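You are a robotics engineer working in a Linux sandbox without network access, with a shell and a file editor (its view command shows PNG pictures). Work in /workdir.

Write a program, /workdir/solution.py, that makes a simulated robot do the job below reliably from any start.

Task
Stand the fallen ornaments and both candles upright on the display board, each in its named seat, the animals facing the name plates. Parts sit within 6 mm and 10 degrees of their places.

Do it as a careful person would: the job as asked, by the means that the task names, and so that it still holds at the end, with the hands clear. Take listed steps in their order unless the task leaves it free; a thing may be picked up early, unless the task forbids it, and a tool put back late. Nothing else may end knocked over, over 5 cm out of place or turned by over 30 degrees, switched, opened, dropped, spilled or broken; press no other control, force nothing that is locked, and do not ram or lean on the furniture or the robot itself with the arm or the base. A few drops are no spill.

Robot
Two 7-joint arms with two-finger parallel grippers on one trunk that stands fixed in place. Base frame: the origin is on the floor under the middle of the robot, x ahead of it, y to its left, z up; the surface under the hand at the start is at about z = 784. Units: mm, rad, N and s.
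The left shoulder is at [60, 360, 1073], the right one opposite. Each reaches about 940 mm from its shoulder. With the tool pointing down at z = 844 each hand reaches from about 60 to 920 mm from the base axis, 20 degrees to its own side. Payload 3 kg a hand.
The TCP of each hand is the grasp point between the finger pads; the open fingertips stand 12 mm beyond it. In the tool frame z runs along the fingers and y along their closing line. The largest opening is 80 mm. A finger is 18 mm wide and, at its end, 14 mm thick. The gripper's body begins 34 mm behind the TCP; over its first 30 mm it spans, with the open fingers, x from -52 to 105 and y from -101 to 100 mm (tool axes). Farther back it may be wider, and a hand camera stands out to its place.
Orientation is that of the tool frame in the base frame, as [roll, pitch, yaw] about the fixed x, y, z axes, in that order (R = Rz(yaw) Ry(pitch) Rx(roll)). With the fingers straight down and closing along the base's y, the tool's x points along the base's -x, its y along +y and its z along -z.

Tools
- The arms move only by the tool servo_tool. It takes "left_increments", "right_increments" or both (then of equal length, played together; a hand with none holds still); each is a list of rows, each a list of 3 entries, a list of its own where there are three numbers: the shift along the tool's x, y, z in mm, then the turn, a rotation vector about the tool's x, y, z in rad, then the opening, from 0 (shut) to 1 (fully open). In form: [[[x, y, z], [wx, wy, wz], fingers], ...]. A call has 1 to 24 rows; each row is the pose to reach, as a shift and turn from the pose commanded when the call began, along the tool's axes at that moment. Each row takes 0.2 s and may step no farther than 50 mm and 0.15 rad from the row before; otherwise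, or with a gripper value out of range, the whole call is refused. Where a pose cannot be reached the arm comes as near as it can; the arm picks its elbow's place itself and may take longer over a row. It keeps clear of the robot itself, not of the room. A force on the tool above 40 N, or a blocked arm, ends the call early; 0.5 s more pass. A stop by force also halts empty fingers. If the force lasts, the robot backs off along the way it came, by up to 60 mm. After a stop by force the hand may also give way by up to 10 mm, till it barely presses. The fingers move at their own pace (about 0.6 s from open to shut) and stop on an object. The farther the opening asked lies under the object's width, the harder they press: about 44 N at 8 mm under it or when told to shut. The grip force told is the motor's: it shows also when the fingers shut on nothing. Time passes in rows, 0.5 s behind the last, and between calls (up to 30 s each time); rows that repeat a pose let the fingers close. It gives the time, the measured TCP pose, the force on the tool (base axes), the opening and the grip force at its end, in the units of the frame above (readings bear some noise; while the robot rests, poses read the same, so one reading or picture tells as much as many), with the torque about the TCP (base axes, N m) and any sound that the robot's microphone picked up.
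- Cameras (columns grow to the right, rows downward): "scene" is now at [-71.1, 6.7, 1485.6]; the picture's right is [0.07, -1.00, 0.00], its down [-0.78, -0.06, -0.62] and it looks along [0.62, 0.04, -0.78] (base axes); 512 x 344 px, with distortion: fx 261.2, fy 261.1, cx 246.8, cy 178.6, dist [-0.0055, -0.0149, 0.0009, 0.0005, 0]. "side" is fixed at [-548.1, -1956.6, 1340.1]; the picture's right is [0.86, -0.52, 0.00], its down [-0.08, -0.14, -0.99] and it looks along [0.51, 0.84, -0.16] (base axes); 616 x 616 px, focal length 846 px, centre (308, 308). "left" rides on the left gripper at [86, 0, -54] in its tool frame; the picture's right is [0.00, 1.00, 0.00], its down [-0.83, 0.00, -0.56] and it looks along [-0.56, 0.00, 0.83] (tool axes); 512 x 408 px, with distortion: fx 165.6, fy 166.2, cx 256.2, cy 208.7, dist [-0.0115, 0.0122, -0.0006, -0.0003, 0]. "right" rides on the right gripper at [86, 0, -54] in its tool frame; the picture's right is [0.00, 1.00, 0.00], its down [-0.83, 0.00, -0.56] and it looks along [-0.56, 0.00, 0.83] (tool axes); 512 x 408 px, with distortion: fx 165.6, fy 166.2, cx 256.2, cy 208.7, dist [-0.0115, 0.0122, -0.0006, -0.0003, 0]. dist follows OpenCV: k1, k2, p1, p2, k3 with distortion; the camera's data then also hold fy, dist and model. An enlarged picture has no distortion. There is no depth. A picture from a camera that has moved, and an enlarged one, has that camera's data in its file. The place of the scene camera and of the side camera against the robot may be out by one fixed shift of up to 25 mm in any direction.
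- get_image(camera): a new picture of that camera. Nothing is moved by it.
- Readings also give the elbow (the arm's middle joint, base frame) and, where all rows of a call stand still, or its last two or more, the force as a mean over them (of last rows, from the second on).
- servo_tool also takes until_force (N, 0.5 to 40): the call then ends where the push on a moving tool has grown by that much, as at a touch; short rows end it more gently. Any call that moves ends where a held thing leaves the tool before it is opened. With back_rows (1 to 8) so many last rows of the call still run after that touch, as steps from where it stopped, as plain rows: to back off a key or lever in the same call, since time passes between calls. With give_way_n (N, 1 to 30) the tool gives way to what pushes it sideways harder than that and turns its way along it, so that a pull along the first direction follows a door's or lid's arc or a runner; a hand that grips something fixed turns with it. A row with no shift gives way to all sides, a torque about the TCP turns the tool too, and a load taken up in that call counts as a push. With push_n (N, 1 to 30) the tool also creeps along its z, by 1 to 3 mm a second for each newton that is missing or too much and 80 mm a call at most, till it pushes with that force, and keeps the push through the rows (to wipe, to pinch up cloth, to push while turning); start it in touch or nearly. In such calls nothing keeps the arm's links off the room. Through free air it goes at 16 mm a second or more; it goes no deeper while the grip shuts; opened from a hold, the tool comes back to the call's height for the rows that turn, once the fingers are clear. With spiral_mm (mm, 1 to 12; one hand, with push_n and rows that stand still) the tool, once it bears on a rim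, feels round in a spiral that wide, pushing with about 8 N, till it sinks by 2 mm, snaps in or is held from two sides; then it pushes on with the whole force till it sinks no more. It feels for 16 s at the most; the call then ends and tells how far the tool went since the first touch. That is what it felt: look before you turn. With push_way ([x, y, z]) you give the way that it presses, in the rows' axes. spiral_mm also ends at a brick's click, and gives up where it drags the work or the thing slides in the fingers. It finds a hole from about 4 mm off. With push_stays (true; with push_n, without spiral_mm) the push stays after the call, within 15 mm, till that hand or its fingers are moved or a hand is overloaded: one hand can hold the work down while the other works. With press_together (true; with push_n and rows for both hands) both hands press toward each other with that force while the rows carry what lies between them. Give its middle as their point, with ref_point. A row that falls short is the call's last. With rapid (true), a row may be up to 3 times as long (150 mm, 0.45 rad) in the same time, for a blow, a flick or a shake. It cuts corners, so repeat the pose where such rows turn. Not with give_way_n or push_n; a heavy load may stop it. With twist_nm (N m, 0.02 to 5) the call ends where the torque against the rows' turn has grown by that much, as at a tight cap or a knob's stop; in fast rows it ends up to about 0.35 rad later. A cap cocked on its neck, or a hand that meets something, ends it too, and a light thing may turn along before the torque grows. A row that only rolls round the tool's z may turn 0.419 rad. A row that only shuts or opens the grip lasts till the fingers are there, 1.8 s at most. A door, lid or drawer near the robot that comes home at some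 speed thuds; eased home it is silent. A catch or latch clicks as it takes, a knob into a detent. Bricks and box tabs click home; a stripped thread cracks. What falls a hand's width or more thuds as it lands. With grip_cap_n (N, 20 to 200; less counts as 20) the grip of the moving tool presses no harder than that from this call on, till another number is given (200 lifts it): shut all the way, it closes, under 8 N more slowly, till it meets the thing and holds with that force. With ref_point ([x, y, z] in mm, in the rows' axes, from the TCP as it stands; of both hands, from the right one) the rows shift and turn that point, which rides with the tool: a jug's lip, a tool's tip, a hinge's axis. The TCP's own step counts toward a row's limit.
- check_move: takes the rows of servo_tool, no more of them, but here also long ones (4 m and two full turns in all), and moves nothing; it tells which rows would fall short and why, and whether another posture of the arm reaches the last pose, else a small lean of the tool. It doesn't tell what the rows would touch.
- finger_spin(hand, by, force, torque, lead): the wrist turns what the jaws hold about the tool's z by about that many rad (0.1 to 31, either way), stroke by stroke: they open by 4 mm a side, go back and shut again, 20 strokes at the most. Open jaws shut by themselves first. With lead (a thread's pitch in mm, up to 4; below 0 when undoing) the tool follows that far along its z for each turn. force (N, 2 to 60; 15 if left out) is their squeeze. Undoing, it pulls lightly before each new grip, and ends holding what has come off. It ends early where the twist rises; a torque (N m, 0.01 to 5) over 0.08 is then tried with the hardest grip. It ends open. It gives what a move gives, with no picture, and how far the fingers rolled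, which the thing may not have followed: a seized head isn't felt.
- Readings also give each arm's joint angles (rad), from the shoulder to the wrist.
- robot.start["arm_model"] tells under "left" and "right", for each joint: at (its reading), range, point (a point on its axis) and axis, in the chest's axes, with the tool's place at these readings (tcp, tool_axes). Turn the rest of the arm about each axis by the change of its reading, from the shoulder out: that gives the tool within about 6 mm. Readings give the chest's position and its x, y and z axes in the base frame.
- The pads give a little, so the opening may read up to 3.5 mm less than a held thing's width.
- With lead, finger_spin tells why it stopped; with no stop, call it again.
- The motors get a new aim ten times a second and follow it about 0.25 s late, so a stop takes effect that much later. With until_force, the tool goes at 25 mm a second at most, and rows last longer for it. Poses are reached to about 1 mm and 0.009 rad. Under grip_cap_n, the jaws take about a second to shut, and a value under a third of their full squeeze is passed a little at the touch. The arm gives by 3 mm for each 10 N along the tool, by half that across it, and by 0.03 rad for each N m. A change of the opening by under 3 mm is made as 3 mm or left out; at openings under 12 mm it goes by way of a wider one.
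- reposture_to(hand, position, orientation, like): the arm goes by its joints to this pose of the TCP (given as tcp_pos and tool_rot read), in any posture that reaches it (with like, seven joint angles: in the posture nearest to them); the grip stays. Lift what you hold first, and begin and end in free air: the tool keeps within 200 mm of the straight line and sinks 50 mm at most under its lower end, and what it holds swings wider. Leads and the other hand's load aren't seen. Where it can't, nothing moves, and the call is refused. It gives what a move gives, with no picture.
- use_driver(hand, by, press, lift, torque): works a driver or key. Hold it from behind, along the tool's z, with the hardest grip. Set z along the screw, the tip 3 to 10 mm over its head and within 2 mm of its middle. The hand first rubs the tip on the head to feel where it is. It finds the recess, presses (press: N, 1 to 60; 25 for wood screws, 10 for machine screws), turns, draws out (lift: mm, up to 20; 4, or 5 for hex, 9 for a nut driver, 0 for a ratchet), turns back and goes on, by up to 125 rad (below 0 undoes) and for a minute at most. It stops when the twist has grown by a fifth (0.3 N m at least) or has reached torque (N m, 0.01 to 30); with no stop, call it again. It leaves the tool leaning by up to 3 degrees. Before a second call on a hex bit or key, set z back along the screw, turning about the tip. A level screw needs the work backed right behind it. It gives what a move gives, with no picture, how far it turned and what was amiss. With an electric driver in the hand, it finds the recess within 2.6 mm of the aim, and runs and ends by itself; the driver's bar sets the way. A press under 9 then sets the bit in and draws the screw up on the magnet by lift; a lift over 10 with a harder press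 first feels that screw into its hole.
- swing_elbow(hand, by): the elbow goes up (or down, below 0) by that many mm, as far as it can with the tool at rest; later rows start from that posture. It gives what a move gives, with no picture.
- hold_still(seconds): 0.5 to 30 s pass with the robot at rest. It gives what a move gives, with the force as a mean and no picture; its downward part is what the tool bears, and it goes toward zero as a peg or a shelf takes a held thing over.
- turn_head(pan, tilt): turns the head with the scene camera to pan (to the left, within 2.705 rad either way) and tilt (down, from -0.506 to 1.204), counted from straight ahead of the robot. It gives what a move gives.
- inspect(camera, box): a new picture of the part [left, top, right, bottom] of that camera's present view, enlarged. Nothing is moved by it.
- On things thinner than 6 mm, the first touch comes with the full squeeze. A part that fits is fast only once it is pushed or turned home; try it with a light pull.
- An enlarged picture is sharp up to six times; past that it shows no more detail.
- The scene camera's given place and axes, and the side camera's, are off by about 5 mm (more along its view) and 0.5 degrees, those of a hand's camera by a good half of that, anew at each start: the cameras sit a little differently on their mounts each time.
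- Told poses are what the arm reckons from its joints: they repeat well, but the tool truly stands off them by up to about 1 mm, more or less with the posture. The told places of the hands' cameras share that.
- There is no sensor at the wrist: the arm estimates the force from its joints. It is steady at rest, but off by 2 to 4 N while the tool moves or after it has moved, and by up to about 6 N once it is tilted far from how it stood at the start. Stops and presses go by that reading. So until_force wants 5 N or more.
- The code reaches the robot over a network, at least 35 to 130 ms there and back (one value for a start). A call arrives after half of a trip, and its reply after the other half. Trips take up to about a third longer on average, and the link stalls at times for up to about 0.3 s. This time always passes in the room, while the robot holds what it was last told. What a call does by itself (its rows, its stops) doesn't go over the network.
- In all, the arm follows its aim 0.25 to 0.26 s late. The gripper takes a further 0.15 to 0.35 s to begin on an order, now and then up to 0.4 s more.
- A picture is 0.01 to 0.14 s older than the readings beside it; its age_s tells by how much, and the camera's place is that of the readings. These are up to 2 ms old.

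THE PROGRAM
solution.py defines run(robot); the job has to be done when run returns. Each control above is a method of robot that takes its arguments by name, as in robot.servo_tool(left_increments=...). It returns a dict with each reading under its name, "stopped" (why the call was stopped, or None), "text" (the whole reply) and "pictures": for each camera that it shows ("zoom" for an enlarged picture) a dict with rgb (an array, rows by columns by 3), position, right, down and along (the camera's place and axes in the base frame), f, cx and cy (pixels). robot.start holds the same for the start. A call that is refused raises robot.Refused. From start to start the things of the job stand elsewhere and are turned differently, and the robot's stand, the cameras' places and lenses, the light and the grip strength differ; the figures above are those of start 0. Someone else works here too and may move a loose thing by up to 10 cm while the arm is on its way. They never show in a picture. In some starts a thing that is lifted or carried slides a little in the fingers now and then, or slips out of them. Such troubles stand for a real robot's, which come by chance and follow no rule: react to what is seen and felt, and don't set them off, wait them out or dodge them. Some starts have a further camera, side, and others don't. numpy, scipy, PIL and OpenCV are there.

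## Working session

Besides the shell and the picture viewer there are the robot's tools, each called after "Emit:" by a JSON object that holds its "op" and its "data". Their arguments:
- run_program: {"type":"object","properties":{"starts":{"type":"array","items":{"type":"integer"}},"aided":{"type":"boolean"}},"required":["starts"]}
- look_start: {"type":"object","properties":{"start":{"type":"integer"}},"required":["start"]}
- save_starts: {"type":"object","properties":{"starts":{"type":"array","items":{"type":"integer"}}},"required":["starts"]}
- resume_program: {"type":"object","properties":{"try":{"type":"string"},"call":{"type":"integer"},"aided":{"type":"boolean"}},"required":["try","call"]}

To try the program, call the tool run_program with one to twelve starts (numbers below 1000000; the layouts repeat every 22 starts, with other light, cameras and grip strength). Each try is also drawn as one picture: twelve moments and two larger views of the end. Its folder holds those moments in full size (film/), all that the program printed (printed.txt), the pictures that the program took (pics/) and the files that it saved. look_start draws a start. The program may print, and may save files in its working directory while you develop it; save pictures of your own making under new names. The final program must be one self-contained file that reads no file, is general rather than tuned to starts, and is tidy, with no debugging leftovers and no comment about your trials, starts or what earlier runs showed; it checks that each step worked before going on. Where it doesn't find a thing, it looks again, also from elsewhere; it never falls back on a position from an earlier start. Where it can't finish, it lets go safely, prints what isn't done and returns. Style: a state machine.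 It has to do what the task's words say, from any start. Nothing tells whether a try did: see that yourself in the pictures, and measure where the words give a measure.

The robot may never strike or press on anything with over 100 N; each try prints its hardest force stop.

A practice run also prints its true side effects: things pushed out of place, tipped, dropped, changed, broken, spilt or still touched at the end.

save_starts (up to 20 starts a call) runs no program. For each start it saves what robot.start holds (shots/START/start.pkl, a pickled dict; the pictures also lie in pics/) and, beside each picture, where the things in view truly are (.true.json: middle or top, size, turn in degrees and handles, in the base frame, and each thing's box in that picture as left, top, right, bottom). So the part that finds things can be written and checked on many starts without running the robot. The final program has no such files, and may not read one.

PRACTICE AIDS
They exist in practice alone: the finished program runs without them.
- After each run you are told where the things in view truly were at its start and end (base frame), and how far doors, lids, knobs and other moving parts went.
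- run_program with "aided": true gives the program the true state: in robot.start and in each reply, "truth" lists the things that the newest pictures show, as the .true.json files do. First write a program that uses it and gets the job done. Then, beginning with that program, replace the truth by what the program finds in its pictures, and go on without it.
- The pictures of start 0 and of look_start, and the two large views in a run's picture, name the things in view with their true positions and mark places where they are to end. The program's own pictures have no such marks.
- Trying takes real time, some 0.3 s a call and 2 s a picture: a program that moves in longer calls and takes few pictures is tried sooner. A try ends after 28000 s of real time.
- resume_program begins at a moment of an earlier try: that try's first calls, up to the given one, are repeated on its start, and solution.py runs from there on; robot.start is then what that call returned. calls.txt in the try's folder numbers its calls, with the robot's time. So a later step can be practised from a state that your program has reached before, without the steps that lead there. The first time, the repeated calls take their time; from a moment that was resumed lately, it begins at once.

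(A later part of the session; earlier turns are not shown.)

Emit:
{"op": "run_program", "data": {"starts": [342,347,348,349,350,351,352,353,354,355,356,357]}}

```text
start 342: the program ran to its end; ended at 1179 s after 759 calls; force stops 0; side effects: none; picture: runs/057_start342/film.png
truly, at the start (base frame, mm): room spray bottle middle [674.0, 41.0, 806.0], turned -85.0 degrees; toy panda middle [672.0, -75.0, 807.0], turned -2.0 degrees; toy rhino middle [671.0, -192.0, 809.0], turned -172.0 degrees; gold candle middle [813.0, 4.0, 809.0], turned -55.0 degrees; gold candle middle [792.0, -79.0, 815.0], turned -85.0 degrees; toy lion middle [672.0, 152.0, 803.0], turned 6.0 degrees; toy tiger middle [863.0, -181.0, 801.0], turned 155.0 degrees; artificial flower pot middle [763.0, -375.0, 877.0], turned -104.0 degrees; air freshener lid catch middle [867.0, 165.0, 992.0], slid to -0.0 (shut 0.0, open 4.0); spray button middle [885.0, 165.0, 996.0], slid to -0.0 (shut 0.0, open 2.0); air freshener lid middle [857.0, 164.0, 892.0], turned to -0.0 degrees (shut 0.0, open 92.0); air freshener middle [877.0, 165.0, 890.0], turned -89.0 degrees; flat tray middle [672.0, -20.0, 788.0], turned -90.0 degrees; refill can middle [881.0, 164.0, 867.0], turned -82.0 degrees; display board middle [518.0, -85.0, 792.0], turned -90.0 degrees; socket switch middle [941.0, -97.0, 854.0], turned to -6.0 degrees (shut -6.0, open 6.0)
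truly, at the end (base frame, mm): room spray bottle middle [529.0, 205.0, 849.0], turned 180.0 degrees; toy panda middle [515.0, 121.0, 823.0], turned 180.0 degrees; toy rhino middle [517.0, 38.0, 823.0], turned 180.0 degrees; gold candle middle [529.0, -45.0, 826.0], turned -115.0 degrees; gold candle middle [529.0, -127.0, 826.0], turned -75.0 degrees; toy lion middle [522.0, -209.0, 826.0], turned -179.0 degrees; toy tiger middle [521.0, -285.0, 825.0], turned -180.0 degrees; artificial flower pot middle [490.0, -332.0, 958.0], turned 179.0 degrees; candle snuffer middle [537.0, 558.0, 802.0], turned -88.0 degrees
truly, parts that move: air freshener lid catch slides from 0 (shut) to 4 (open) mm: -0 at the start, -0 to -0 on the way, -0 at the end; spray button slides from 0 (shut) to 2 (open) mm: -0 at the start, -0 to -0 on the way, -0 at the end; air freshener lid turns from 0 (shut) to 92 (open) degrees: -0 at the start, -0 to -0 on the way, -0 at the end; socket switch turns from -6 (shut) to 6 (open) degrees: -6 at the start, -6 to -6 on the way, -6 at the end
the panda stands in its seat
pass_on: no clear way for the left hand
the lion stands in its seat
the spray stands in its seat
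the candle stands in its seat
the candle stands in its seat
the rhino stands in its seat
the tiger stands in its seat
the pot stands in its seat
All things stand in their seats.

start 347: the program ran to its end; ended at 976 s after 623 calls; force stops 0; side effects: none; picture: runs/057_start347/film.png
truly, at the start (base frame, mm): room spray bottle middle [681.0, 198.0, 806.0], turned -86.0 degrees; toy panda middle [677.0, 83.0, 807.0], turned -3.0 degrees; toy rhino middle [674.0, -34.0, 809.0], turned -173.0 degrees; gold candle middle [839.0, 149.0, 809.0], turned -82.0 degrees; gold candle middle [811.0, 63.0, 815.0], turned -82.0 degrees; toy lion middle [681.0, 310.0, 803.0], turned 5.0 degrees; toy tiger middle [860.0, -35.0, 801.0], turned 162.0 degrees; artificial flower pot middle [763.0, -225.0, 877.0], turned -104.0 degrees; lighter trigger middle [472.0, 893.0, 794.0], slid to -0.0 (shut 0.0, open 7.0); candle snuffer middle [537.0, 708.0, 802.0], turned -88.0 degrees; gas lighter middle [475.0, 862.0, 794.0], turned -90.0 degrees; display board middle [518.0, 65.0, 792.0], turned -90.0 degrees
truly, at the end (base frame, mm): room spray bottle middle [529.0, 354.0, 849.0], turned 1.0 degrees; toy panda middle [515.0, 272.0, 823.0], turned 180.0 degrees; toy rhino middle [517.0, 189.0, 823.0], turned 180.0 degrees; gold candle middle [529.0, 22.0, 826.0], turned 36.0 degrees; gold candle middle [528.0, 106.0, 826.0], turned -91.0 degrees; toy lion middle [521.0, -58.0, 826.0], turned 180.0 degrees; toy tiger middle [521.0, -134.0, 825.0], turned -180.0 degrees; artificial flower pot middle [489.0, -181.0, 958.0], turned 180.0 degrees
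truly, parts that move: lighter trigger slides from 0 (shut) to 7 (open) mm: -0 at the start, -0 to -0 on the way, -0 at the end; air freshener lid turns from 0 (shut) to 92 (open) degrees: -0 at the start, -0 to -0 on the way, -0 at the end; socket switch turns from -6 (shut) to 6 (open) degrees: -6 at the start, -6 to -6 on the way, -6 at the end; small spray bottle trigger turns from 0 (shut) to 20 (open) degrees: -0 at the start, -0 to -0 on the way, -0 at the end; air freshener lid catch slides from 0 (shut) to 4 (open) mm: -0 at the start, -0 to -0 on the way, -0 at the end
the panda stands in its seat
the rhino stands in its seat
the lion stands in its seat
the spray stands in its seat
the candle stands in its seat
the candle stands in its seat
the tiger stands in its seat
the pot stands in its seat
All things stand in their seats.

start 348: the program ran to its end; ended at 995 s after 616 calls; force stops 0; side effects: none; picture: runs/057_start348/film.png
truly, at the start (base frame, mm): room spray bottle middle [674.0, 141.0, 806.0], turned -85.0 degrees; toy panda middle [672.0, 25.0, 807.0], turned -2.0 degrees; toy rhino middle [671.0, -92.0, 809.0], turned -172.0 degrees; gold candle middle [836.0, 146.0, 809.0], turned -91.0 degrees; gold candle middle [792.0, 58.0, 815.0], turned -86.0 degrees; toy lion middle [672.0, 252.0, 803.0], turned 6.0 degrees; toy tiger middle [872.0, -87.0, 801.0], turned 167.0 degrees; artificial flower pot middle [763.0, -275.0, 877.0], turned -104.0 degrees; sponge middle [615.0, 810.0, 800.0]; lighter trigger middle [472.0, 843.0, 794.0], slid to -0.0 (shut 0.0, open 7.0); refill can middle [670.0, 700.0, 854.0], turned -80.0 degrees; gas lighter middle [475.0, 812.0, 794.0], turned -90.0 degrees; mug middle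 [625.0, 955.0, 831.0], turned -160.0 degrees; candle snuffer middle [537.0, 658.0, 802.0], turned -88.0 degrees; small spray bottle middle [750.0, 600.0, 896.0], turned -60.0 degrees; display board middle [518.0, 15.0, 792.0], turned -90.0 degrees
truly, at the end (base frame, mm): room spray bottle middle [529.0, 305.0, 849.0], turned 180.0 degrees; toy panda middle [516.0, 221.0, 823.0], turned -180.0 degrees; toy rhino middle [516.0, 138.0, 823.0], turned 180.0 degrees; gold candle middle [529.0, -28.0, 826.0], turned -54.0 degrees; gold candle middle [529.0, 56.0, 826.0], turned -97.0 degrees; toy lion middle [522.0, -108.0, 826.0], turned -180.0 degrees; toy tiger middle [520.0, -186.0, 825.0], turned -179.0 degrees; artificial flower pot middle [488.0, -233.0, 958.0], turned 180.0 degrees; candle snuffer middle [537.0, 658.0, 802.0], turned -88.0 degrees
truly, parts that move: lighter trigger slides from 0 (shut) to 7 (open) mm: -0 at the start, -0 to -0 on the way, -0 at the end; air freshener lid turns from 0 (shut) to 92 (open) degrees: -0 at the start, -0 to -0 on the way, -0 at the end; socket switch turns from -6 (shut) to 6 (open) degrees: -6 at the start, -6 to -6 on the way, -6 at the end; air freshener lid catch slides from 0 (shut) to 4 (open) mm: -0 at the start, -0 to -0 on the way, -0 at the end; spray button slides from 0 (shut) to 2 (open) mm: -0 at the start, -0 to -0 on the way, -0 at the end; air freshener switch slides from 0 (shut) to 14 (open) mm: 0 at the start, 0 to 0 on the way, 0 at the end
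the panda stands in its seat
the rhino stands in its seat
the lion stands in its seat
the spray stands in its seat
the candle stands in its seat
the tiger stands in its seat
the candle stands in its seat
the pot stands in its seat
All things stand in their seats.

start 349: the program ran to its end; ended at 1072 s after 664 calls; force stops 0; side effects: none; picture: runs/057_start349/film.png
truly, at the start (base frame, mm): room spray bottle middle [682.0, 238.0, 806.0], turned -85.0 degrees; toy panda middle [680.0, 123.0, 807.0], turned -2.0 degrees; toy rhino middle [679.0, 5.0, 809.0], turned -172.0 degrees; gold candle middle [806.0, 238.0, 809.0], turned -84.0 degrees; gold candle middle [793.0, 157.0, 815.0], turned -89.0 degrees; toy lion middle [681.0, 350.0, 803.0], turned 6.0 degrees; toy tiger middle [853.0, 14.0, 801.0], turned 168.0 degrees; artificial flower pot middle [763.0, -175.0, 877.0], turned -104.0 degrees; display board middle [518.0, 115.0, 792.0], turned -90.0 degrees; socket switch middle [941.0, 103.0, 854.0], turned to -6.0 degrees (shut -6.0, open 6.0); candle snuffer middle [537.0, 758.0, 802.0], turned -88.0 degrees; lighter trigger middle [472.0, 943.0, 794.0], slid to -0.0 (shut 0.0, open 7.0); flat tray middle [680.0, 177.0, 788.0], turned -90.0 degrees
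truly, at the end (base frame, mm): room spray bottle middle [529.0, 403.0, 849.0], turned -90.0 degrees; toy panda middle [516.0, 321.0, 823.0], turned 180.0 degrees; toy rhino middle [517.0, 239.0, 823.0], turned 180.0 degrees; gold candle middle [529.0, 73.0, 826.0], turned -55.0 degrees; gold candle middle [529.0, 156.0, 826.0], turned -100.0 degrees; toy lion middle [522.0, -8.0, 826.0], turned 180.0 degrees; toy tiger middle [522.0, -84.0, 825.0], turned -179.0 degrees; artificial flower pot middle [489.0, -132.0, 958.0], turned 179.0 degrees
truly, parts that move: socket switch turns from -6 (shut) to 6 (open) degrees: -6 at the start, -6 to -6 on the way, -6 at the end; lighter trigger slides from 0 (shut) to 7 (open) mm: -0 at the start, -0 to -0 on the way, -0 at the end; small spray bottle trigger turns from 0 (shut) to 20 (open) degrees: -0 at the start, -0 to -0 on the way, -0 at the end; air freshener lid turns from 0 (shut) to 92 (open) degrees: -0 at the start, -0 to -0 on the way, -0 at the end
lift: the panda slipped out of the right hand
the panda stands in its seat
the lion stands in its seat
the spray stands in its seat
the candle stands in its seat
the candle stands in its seat
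the rhino stands in its seat
the tiger stands in its seat
the pot stands in its seat
All things stand in their seats.

start 350: the program ran to its end; ended at 1511 s after 987 calls; force stops 1, the hardest at 45 N; side effects: none; picture: runs/057_start350/film.png
truly, at the start (base frame, mm): room spray bottle middle [674.0, 41.0, 806.0], turned -85.0 degrees; toy panda middle [672.0, -75.0, 807.0], turned -2.0 degrees; toy rhino middle [671.0, -192.0, 809.0], turned -172.0 degrees; gold candle middle [823.0, 64.0, 809.0], turned -65.0 degrees; gold candle middle [786.0, -62.0, 815.0], turned -86.0 degrees; toy lion middle [672.0, 152.0, 803.0], turned 6.0 degrees; toy tiger middle [857.0, -184.0, 801.0], turned 163.0 degrees; artificial flower pot middle [763.0, -375.0, 877.0], turned -104.0 degrees; air freshener lid catch middle [882.0, 175.0, 992.0], slid to -0.0 (shut 0.0, open 4.0); spray button middle [899.0, 178.0, 996.0], slid to -0.0 (shut 0.0, open 2.0); air freshener lid middle [871.0, 174.0, 892.0], turned to -0.0 degrees (shut 0.0, open 92.0); flat tray middle [672.0, -20.0, 788.0], turned -90.0 degrees; display board middle [518.0, -85.0, 792.0], turned -90.0 degrees; air freshener middle [891.0, 177.0, 890.0], turned -81.0 degrees; refill can middle [896.0, 176.0, 867.0], turned -75.0 degrees
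truly, at the end (base frame, mm): room spray bottle middle [529.0, 205.0, 849.0], turned 180.0 degrees; toy panda middle [513.0, 121.0, 823.0], turned -180.0 degrees; toy rhino middle [517.0, 39.0, 823.0], turned 180.0 degrees; gold candle middle [529.0, -127.0, 826.0], turned -54.0 degrees; gold candle middle [528.0, -44.0, 826.0], turned -86.0 degrees; toy lion middle [521.0, -208.0, 826.0], turned 180.0 degrees; toy tiger middle [522.0, -283.0, 825.0], turned -180.0 degrees; artificial flower pot middle [489.0, -332.0, 958.0], turned 179.0 degrees; candle snuffer middle [537.0, 558.0, 802.0], turned -88.0 degrees
truly, parts that move: air freshener lid catch slides from 0 (shut) to 4 (open) mm: -0 at the start, -0 to -0 on the way, -0 at the end; spray button slides from 0 (shut) to 2 (open) mm: -0 at the start, -0 to -0 on the way, -0 at the end; air freshener lid turns from 0 (shut) to 92 (open) degrees: -0 at the start, -0 to -0 on the way, -0 at the end; socket switch turns from -6 (shut) to 6 (open) degrees: -6 at the start, -6 to -6 on the way, -6 at the end; air freshener switch slides from 0 (shut) to 14 (open) mm: 0 at the start, 0 to 0 on the way, 0 at the end
the panda stands in its seat
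the lion stands in its seat
place: the spray slipped out of the left hand
pick: stopped in row 2 (left hand): the force on the tool passed its limit at 45 N (the readings are from after the stop); the commanded pose is now the measured one
pick: the left hand met something on its way to the panda
pick: the left hand met something on its way to the panda
the panda stands in its seat
the spray stands in its seat
survey: the left hand fell short
the candle stands in its seat
the candle stands in its seat
the rhino stands in its seat
the tiger stands in its seat
the pot stands in its seat
All things stand in their seats.

start 351: the program ran to its end; ended at 1130 s after 687 calls; force stops 0; side effects: none; picture: runs/057_start351/film.png
truly, at the start (base frame, mm): room spray bottle middle [674.0, 191.0, 806.0], turned -85.0 degrees; toy panda middle [672.0, 75.0, 807.0], turned -2.0 degrees; toy rhino middle [671.0, -42.0, 809.0], turned -172.0 degrees; gold candle middle [828.0, 243.0, 809.0], turned -49.0 degrees; gold candle middle [799.0, 116.0, 815.0], turned -87.0 degrees; toy lion middle [672.0, 302.0, 803.0], turned 6.0 degrees; toy tiger middle [868.0, -25.0, 801.0], turned 154.0 degrees; artificial flower pot middle [763.0, -225.0, 877.0], turned -104.0 degrees; display board middle [518.0, 65.0, 792.0], turned -90.0 degrees; lighter trigger middle [472.0, 893.0, 794.0], slid to -0.0 (shut 0.0, open 7.0); candle snuffer middle [537.0, 708.0, 802.0], turned -88.0 degrees; gas lighter middle [475.0, 862.0, 794.0], turned -90.0 degrees; top desk drawer middle [389.0, 816.0, 647.0], slid to 0.0 (shut 0.0, open 360.0); flat tray middle [672.0, 130.0, 788.0], turned -90.0 degrees
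truly, at the end (base frame, mm): room spray bottle middle [529.0, 354.0, 849.0], turned -90.0 degrees; toy panda middle [514.0, 272.0, 823.0], turned 180.0 degrees; toy rhino middle [517.0, 188.0, 823.0], turned 180.0 degrees; gold candle middle [528.0, 21.0, 826.0], turned 36.0 degrees; gold candle middle [528.0, 107.0, 826.0], turned -97.0 degrees; toy lion middle [522.0, -57.0, 826.0], turned 180.0 degrees; toy tiger middle [521.0, -134.0, 825.0], turned 180.0 degrees; artificial flower pot middle [489.0, -183.0, 958.0], turned 180.0 degrees
truly, parts that move: lighter trigger slides from 0 (shut) to 7 (open) mm: -0 at the start, -0 to -0 on the way, -0 at the end; top desk drawer slides from 0 (shut) to 360 (open) mm: 0 at the start, 0 to 0 on the way, 0 at the end; small spray bottle trigger turns from 0 (shut) to 20 (open) degrees: -0 at the start, -0 to -0 on the way, -0 at the end; air freshener lid turns from 0 (shut) to 92 (open) degrees: -0 at the start, -0 to -0 on the way, -0 at the end; air freshener lid catch slides from 0 (shut) to 4 (open) mm: -0 at the start, -0 to -0 on the way, -0 at the end; socket switch turns from -6 (shut) to 6 (open) degrees: -6 at the start, -6 to -6 on the way, -6 at the end; air freshener switch slides from 0 (shut) to 14 (open) mm: 0 at the start, 0 to 0 on the way, 0 at the end
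the panda stands in its seat
the lion stands in its seat
place: stopped in row 5 (left hand): the held thing left the tool; the commanded pose is now the measured one
the spray stands in its seat
the candle stands in its seat
the candle stands in its seat
the rhino stands in its seat
pick: the tiger is not where it was
lift: the tiger slipped out of the left hand
the tiger stands in its seat
the pot stands in its seat
All things stand in their seats.

start 352: the program ran to its end; ended at 1123 s after 705 calls; force stops 0; side effects: none; picture: runs/057_start352/film.png
truly, at the start (base frame, mm): room spray bottle middle [678.0, 117.0, 806.0], turned -84.0 degrees; toy panda middle [678.0, 1.0, 807.0], turned -1.0 degrees; toy rhino middle [680.0, -116.0, 809.0], turned -170.0 degrees; gold candle middle [834.0, 128.0, 809.0], turned -79.0 degrees; gold candle middle [795.0, -38.0, 815.0], turned -87.0 degrees; toy lion middle [674.0, 228.0, 803.0], turned 7.0 degrees; toy tiger middle [858.0, -136.0, 801.0], turned 158.0 degrees; artificial flower pot middle [763.0, -325.0, 877.0], turned -104.0 degrees; lighter trigger middle [472.0, 793.0, 794.0], slid to -0.0 (shut 0.0, open 7.0); gas lighter middle [475.0, 762.0, 794.0], turned -90.0 degrees; candle snuffer middle [537.0, 608.0, 802.0], turned -88.0 degrees; display board middle [518.0, -35.0, 792.0], turned -90.0 degrees; sponge middle [615.0, 760.0, 800.0]; top desk drawer middle [389.0, 716.0, 647.0], slid to 0.0 (shut 0.0, open 360.0)
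truly, at the end (base frame, mm): room spray bottle middle [529.0, 255.0, 849.0], turned 180.0 degrees; toy panda middle [514.0, 171.0, 823.0], turned 180.0 degrees; toy rhino middle [517.0, 89.0, 823.0], turned 180.0 degrees; gold candle middle [528.0, 5.0, 826.0], turned 8.0 degrees; gold candle middle [529.0, -77.0, 826.0], turned -66.0 degrees; toy lion middle [522.0, -159.0, 826.0], turned 180.0 degrees; toy tiger middle [522.0, -238.0, 825.0], turned -180.0 degrees; artificial flower pot middle [488.0, -282.0, 958.0], turned 180.0 degrees; candle snuffer middle [537.0, 608.0, 802.0], turned -88.0 degrees
truly, parts that move: lighter trigger slides from 0 (shut) to 7 (open) mm: -0 at the start, -0 to -0 on the way, -0 at the end; top desk drawer slides from 0 (shut) to 360 (open) mm: 0 at the start, 0 to 0 on the way, 0 at the end; air freshener lid turns from 0 (shut) to 92 (open) degrees: -0 at the start, -0 to -0 on the way, -0 at the end; socket switch turns from -6 (shut) to 6 (open) degrees: -6 at the start, -6 to -6 on the way, -6 at the end; small spray bottle trigger turns from 0 (shut) to 20 (open) degrees: -0 at the start, -0 to -0 on the way, -0 at the end; air freshener lid catch slides from 0 (shut) to 4 (open) mm: -0 at the start, -0 to -0 on the way, -0 at the end; spray button slides from 0 (shut) to 2 (open) mm: -0 at the start, -0 to -0 on the way, -0 at the end
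the panda stands in its seat
pick: the right hand met 32 mm in place of the rhino's 42 mm
the rhino stands in its seat
the lion stands in its seat
the spray stands in its seat
the candle stands in its seat
the tiger stands in its seat
the candle stands in its seat
the pot stands in its seat
All things stand in their seats.

start 353: the program ran to its end; ended at 1226 s after 756 calls; force stops 0; side effects: none; picture: runs/057_start353/film.png
truly, at the start (base frame, mm): room spray bottle middle [673.0, 214.0, 806.0], turned -86.0 degrees; toy panda middle [670.0, 99.0, 807.0], turned -3.0 degrees; toy rhino middle [668.0, -19.0, 809.0], turned -172.0 degrees; gold candle middle [840.0, 207.0, 809.0], turned -89.0 degrees; gold candle middle [813.0, 97.0, 815.0], turned -61.0 degrees; toy lion middle [673.0, 326.0, 803.0], turned 5.0 degrees; toy tiger middle [852.0, -15.0, 801.0], turned 171.0 degrees; artificial flower pot middle [763.0, -225.0, 877.0], turned -104.0 degrees; display board middle [518.0, 65.0, 792.0], turned -90.0 degrees; lighter trigger middle [472.0, 893.0, 794.0], slid to -0.0 (shut 0.0, open 7.0); candle snuffer middle [537.0, 709.0, 802.0], turned -88.0 degrees; gas lighter middle [475.0, 863.0, 794.0], turned -90.0 degrees
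truly, at the end (base frame, mm): room spray bottle middle [530.0, 355.0, 849.0], turned 0.0 degrees; toy panda middle [514.0, 272.0, 823.0], turned 180.0 degrees; toy rhino middle [515.0, 189.0, 823.0], turned 180.0 degrees; gold candle middle [529.0, 24.0, 826.0], turned -53.0 degrees; gold candle middle [529.0, 106.0, 826.0], turned -71.0 degrees; toy lion middle [523.0, -58.0, 826.0], turned 180.0 degrees; toy tiger middle [521.0, -133.0, 825.0], turned 180.0 degrees; artificial flower pot middle [489.0, -181.0, 958.0], turned 179.0 degrees
truly, parts that move: lighter trigger slides from 0 (shut) to 7 (open) mm: -0 at the start, -0 to -0 on the way, -0 at the end; air freshener lid turns from 0 (shut) to 92 (open) degrees: -0 at the start, -0 to -0 on the way, -0 at the end; air freshener lid catch slides from 0 (shut) to 4 (open) mm: -0 at the start, -0 to -0 on the way, -0 at the end; socket switch turns from -6 (shut) to 6 (open) degrees: -6 at the start, -6 to -6 on the way, -6 at the end; spray button slides from 0 (shut) to 2 (open) mm: -0 at the start, -0 to -0 on the way, -0 at the end; air freshener switch slides from 0 (shut) to 14 (open) mm: 0 at the start, 0 to 0 on the way, 0 at the end; small spray bottle trigger turns from 0 (shut) to 20 (open) degrees: -0 at the start, -0 to -0 on the way, -0 at the end
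the panda stands in its seat
the lion stands in its seat
the spray stands in its seat
the candle stands in its seat
the candle stands in its seat
the rhino stands in its seat
the tiger stands in its seat
the pot stands in its seat
All things stand in their seats.

start 354: the program ran to its end; ended at 1075 s after 683 calls; force stops 0; side effects: none; picture: runs/057_start354/film.png
truly, at the start (base frame, mm): room spray bottle middle [681.0, 213.0, 806.0], turned -84.0 degrees; toy panda middle [680.0, 98.0, 807.0], turned -1.0 degrees; toy rhino middle [681.0, -20.0, 809.0], turned -171.0 degrees; gold candle middle [822.0, 230.0, 809.0], turned -84.0 degrees; gold candle middle [816.0, 81.0, 815.0], turned -113.0 degrees; toy lion middle [678.0, 325.0, 803.0], turned 6.0 degrees; toy tiger middle [851.0, -22.0, 801.0], turned 164.0 degrees; artificial flower pot middle [763.0, -225.0, 877.0], turned -104.0 degrees; display board middle [518.0, 65.0, 792.0], turned -90.0 degrees; socket switch middle [941.0, 53.0, 854.0], turned to -6.0 degrees (shut -6.0, open 6.0); flat tray middle [680.0, 152.0, 788.0], turned -89.0 degrees; lighter trigger middle [472.0, 893.0, 794.0], slid to -0.0 (shut 0.0, open 7.0); candle snuffer middle [537.0, 708.0, 802.0], turned -88.0 degrees; gas lighter middle [475.0, 862.0, 794.0], turned -90.0 degrees
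truly, at the end (base frame, mm): room spray bottle middle [529.0, 354.0, 849.0], turned 0.0 degrees; toy panda middle [515.0, 271.0, 823.0], turned 179.0 degrees; toy rhino middle [517.0, 189.0, 823.0], turned -180.0 degrees; gold candle middle [529.0, 24.0, 826.0], turned -115.0 degrees; gold candle middle [528.0, 106.0, 826.0], turned -103.0 degrees; toy lion middle [522.0, -59.0, 826.0], turned 179.0 degrees; toy tiger middle [522.0, -133.0, 825.0], turned 179.0 degrees; artificial flower pot middle [488.0, -182.0, 958.0], turned 180.0 degrees
truly, parts that move: socket switch turns from -6 (shut) to 6 (open) degrees: -6 at the start, -6 to -6 on the way, -6 at the end; lighter trigger slides from 0 (shut) to 7 (open) mm: -0 at the start, -0 to -0 on the way, -0 at the end; air freshener lid turns from 0 (shut) to 92 (open) degrees: -0 at the start, -0 to -0 on the way, -0 at the end; air freshener switch slides from 0 (shut) to 14 (open) mm: 0 at the start, 0 to 0 on the way, 0 at the end; air freshener lid catch slides from 0 (shut) to 4 (open) mm: -0 at the start, -0 to -0 on the way, -0 at the end; spray button slides from 0 (shut) to 2 (open) mm: -0 at the start, -0 to -0 on the way, -0 at the end; small spray bottle trigger turns from 0 (shut) to 20 (open) degrees: -0 at the start, -0 to -0 on the way, -0 at the end
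the panda stands in its seat
the lion stands in its seat
the spray stands in its seat
the candle stands in its seat
the candle stands in its seat
the rhino stands in its seat
the tiger stands in its seat
the pot stands in its seat
All things stand in their seats.

start 355: the program ran to its end; ended at 967 s after 601 calls; force stops 0; side effects: none; picture: runs/057_start355/film.png
truly, at the start (base frame, mm): room spray bottle middle [679.0, 190.0, 806.0], turned -85.0 degrees; toy panda middle [677.0, 75.0, 807.0], turned -2.0 degrees; toy rhino middle [677.0, -43.0, 809.0], turned -171.0 degrees; gold candle middle [833.0, 207.0, 809.0], turned -86.0 degrees; gold candle middle [809.0, 63.0, 815.0], turned -107.0 degrees; toy lion middle [677.0, 302.0, 803.0], turned 6.0 degrees; toy tiger middle [852.0, -47.0, 801.0], turned 165.0 degrees; artificial flower pot middle [763.0, -225.0, 877.0], turned -104.0 degrees; display board middle [518.0, 65.0, 792.0], turned -90.0 degrees; lighter trigger middle [472.0, 893.0, 794.0], slid to -0.0 (shut 0.0, open 7.0); candle snuffer middle [537.0, 708.0, 802.0], turned -88.0 degrees; gas lighter middle [475.0, 862.0, 794.0], turned -90.0 degrees
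truly, at the end (base frame, mm): room spray bottle middle [529.0, 355.0, 849.0], turned 0.0 degrees; toy panda middle [515.0, 271.0, 823.0], turned -180.0 degrees; toy rhino middle [516.0, 189.0, 823.0], turned 180.0 degrees; gold candle middle [529.0, 24.0, 826.0], turned -85.0 degrees; gold candle middle [528.0, 106.0, 826.0], turned -97.0 degrees; toy lion middle [522.0, -58.0, 826.0], turned 179.0 degrees; toy tiger middle [521.0, -135.0, 825.0], turned 180.0 degrees; artificial flower pot middle [489.0, -182.0, 958.0], turned 180.0 degrees
truly, parts that move: lighter trigger slides from 0 (shut) to 7 (open) mm: -0 at the start, -0 to -0 on the way, -0 at the end; air freshener lid turns from 0 (shut) to 92 (open) degrees: -0 at the start, -0 to -0 on the way, -0 at the end; air freshener lid catch slides from 0 (shut) to 4 (open) mm: -0 at the start, -0 to -0 on the way, -0 at the end; spray button slides from 0 (shut) to 2 (open) mm: -0 at the start, -0 to -0 on the way, -0 at the end; socket switch turns from -6 (shut) to 6 (open) degrees: -6 at the start, -6 to -6 on the way, -6 at the end; air freshener switch slides from 0 (shut) to 14 (open) mm: 0 at the start, 0 to 0 on the way, 0 at the end; small spray bottle trigger turns from 0 (shut) to 20 (open) degrees: -0 at the start, -0 to -0 on the way, -0 at the end
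the panda stands in its seat
the rhino stands in its seat
the lion stands in its seat
the spray stands in its seat
the candle stands in its seat
the tiger stands in its seat
the candle stands in its seat
the pot stands in its seat
All things stand in their seats.

start 356: the program ran to its end; ended at 1072 s after 688 calls; force stops 0; side effects: none; picture: runs/057_start356/film.png
truly, at the start (base frame, mm): room spray bottle middle [675.0, 187.0, 806.0], turned -84.0 degrees; toy panda middle [675.0, 72.0, 807.0], turned -1.0 degrees; toy rhino middle [677.0, -45.0, 809.0], turned -170.0 degrees; gold candle middle [823.0, 206.0, 809.0], turned -110.0 degrees; gold candle middle [830.0, 116.0, 815.0], turned -69.0 degrees; toy lion middle [671.0, 299.0, 803.0], turned 7.0 degrees; toy tiger middle [862.0, -24.0, 801.0], turned 156.0 degrees; artificial flower pot middle [763.0, -225.0, 877.0], turned -104.0 degrees; display board middle [518.0, 65.0, 792.0], turned -90.0 degrees; flat tray middle [674.0, 126.0, 788.0], turned -89.0 degrees; candle snuffer middle [537.0, 708.0, 802.0], turned -88.0 degrees; gas lighter middle [475.0, 862.0, 794.0], turned -90.0 degrees
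truly, at the end (base frame, mm): room spray bottle middle [529.0, 354.0, 849.0], turned 0.0 degrees; toy panda middle [516.0, 271.0, 823.0], turned 180.0 degrees; toy rhino middle [516.0, 188.0, 823.0], turned -180.0 degrees; gold candle middle [529.0, 24.0, 826.0], turned -144.0 degrees; gold candle middle [528.0, 107.0, 826.0], turned -80.0 degrees; toy lion middle [522.0, -58.0, 826.0], turned 180.0 degrees; toy tiger middle [521.0, -134.0, 825.0], turned -180.0 degrees; artificial flower pot middle [488.0, -182.0, 958.0], turned 180.0 degrees
truly, parts that move: air freshener lid turns from 0 (shut) to 92 (open) degrees: -0 at the start, -0 to -0 on the way, -0 at the end; socket switch turns from -6 (shut) to 6 (open) degrees: -6 at the start, -6 to -6 on the way, -6 at the end; small spray bottle trigger turns from 0 (shut) to 20 (open) degrees: -0 at the start, -0 to -0 on the way, -0 at the end; air freshener lid catch slides from 0 (shut) to 4 (open) mm: -0 at the start, -0 to -0 on the way, -0 at the end
the panda stands in its seat
the lion stands in its seat
the spray stands in its seat
the candle stands in its seat
the candle stands in its seat
the rhino stands in its seat
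the tiger stands in its seat
the pot stands in its seat
All things stand in their seats.

start 357: the program ran to its end; ended at 1116 s after 698 calls; force stops 0; side effects: none; picture: runs/057_start357/film.png
truly, at the start (base frame, mm): room spray bottle middle [677.0, 185.0, 806.0], turned -84.0 degrees; toy panda middle [677.0, 70.0, 807.0], turned -1.0 degrees; toy rhino middle [678.0, -48.0, 809.0], turned -171.0 degrees; gold candle middle [841.0, 238.0, 809.0], turned -116.0 degrees; gold candle middle [798.0, 65.0, 815.0], turned -94.0 degrees; toy lion middle [674.0, 297.0, 803.0], turned 6.0 degrees; toy tiger middle [869.0, -29.0, 801.0], turned 165.0 degrees; artificial flower pot middle [763.0, -225.0, 877.0], turned -104.0 degrees; display board middle [518.0, 65.0, 792.0], turned -90.0 degrees; candle snuffer middle [537.0, 708.0, 802.0], turned -88.0 degrees; gas lighter middle [475.0, 862.0, 794.0], turned -90.0 degrees
truly, at the end (base frame, mm): room spray bottle middle [528.0, 354.0, 849.0], turned 0.0 degrees; toy panda middle [515.0, 272.0, 823.0], turned -180.0 degrees; toy rhino middle [516.0, 189.0, 823.0], turned -180.0 degrees; gold candle middle [530.0, 23.0, 826.0], turned 6.0 degrees; gold candle middle [528.0, 106.0, 826.0], turned -104.0 degrees; toy lion middle [523.0, -58.0, 826.0], turned 180.0 degrees; toy tiger middle [521.0, -134.0, 825.0], turned -180.0 degrees; artificial flower pot middle [489.0, -183.0, 958.0], turned 179.0 degrees
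truly, parts that move: air freshener lid turns from 0 (shut) to 92 (open) degrees: -0 at the start, -0 to -0 on the way, -0 at the end; socket switch turns from -6 (shut) to 6 (open) degrees: -6 at the start, -6 to -6 on the way, -6 at the end; small spray bottle trigger turns from 0 (shut) to 20 (open) degrees: -0 at the start, -0 to -0 on the way, -0 at the end
the panda stands in its seat
the lion stands in its seat
the spray stands in its seat
the candle stands in its seat
the candle stands in its seat
the rhino stands in its seat
the tiger stands in its seat
the pot stands in its seat
All things stand in their seats.
```

```bash
cd /workdir && cmp solution.py /tmp/solution_057.py && cmp solution.py runs/057_start357/solution.py && echo "same as tested" && python3 - <<'E'
import glob
from PIL import Image, ImageDraw
ks=[342]+list(range(347,358))
W,H=525,310
M=Image.new('RGB',(W*3,H*4))
for i,k in enumerate(ks):
    f=sorted(glob.glob(f'runs/057_start{k}/film/11_*.png'))
    c=Image.open(f[0]).convert('RGB').crop((170,70,520,277)).resize((W,H),Image.LANCZOS)
    ImageDraw.Draw(c).text((5,5),str(k),fill=(255,0,0))
    M.paste(c,((i%3)*W,(i//3)*H))
M.save('/tmp/end057.png')
fs=sorted(glob.glob('runs/057_start350/film/*.png'))
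M=Image.new('RGB',(W*3,H*4))
for i,f in enumerate(fs[:12]):
    c=Image.open(f).convert('RGB').crop((170,70,520,277)).resize((W,H),Image.LANCZOS)
    ImageDraw.Draw(c).text((5,5),f.split('/')[-1],fill=(255,0,0))
    M.paste(c,((i%3)*W,(i//3)*H))
M.save('/tmp/f350.png')
E
```

```text
same as tested
```

View /tmp/end057.png

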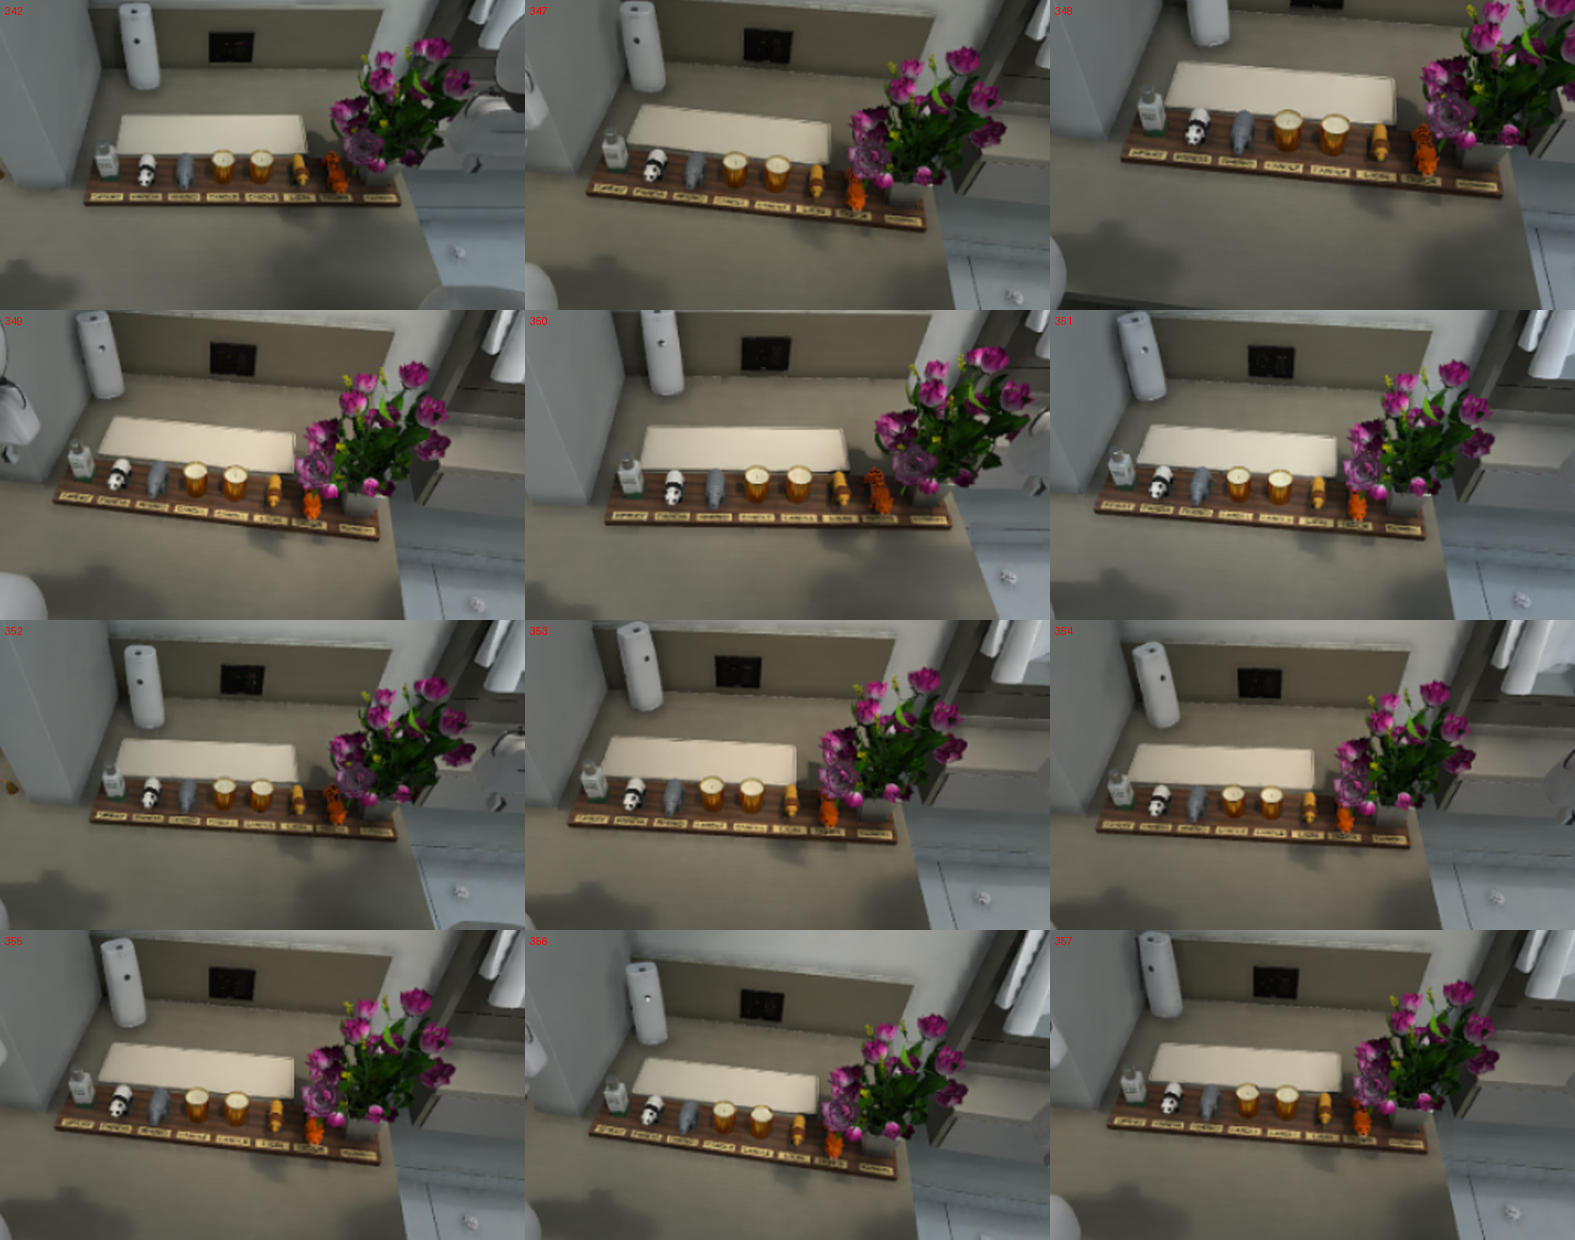

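View /tmp/f350.png

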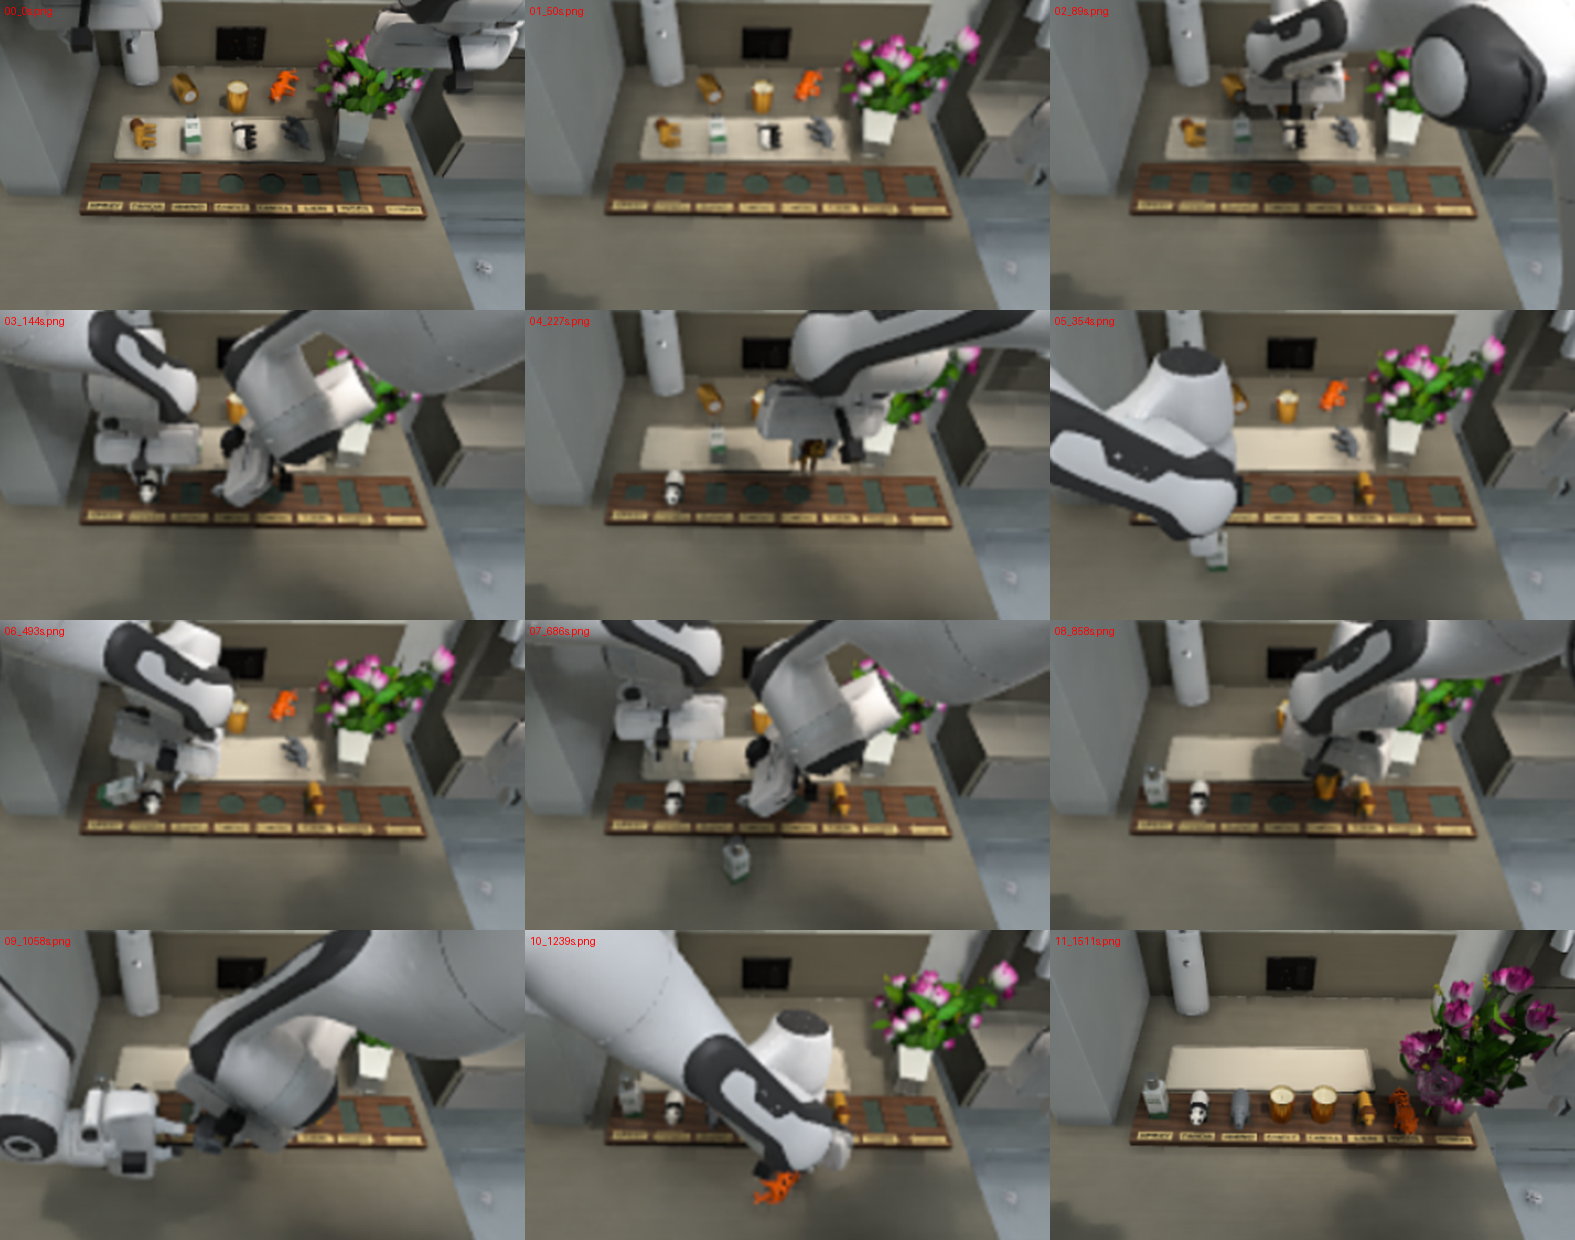

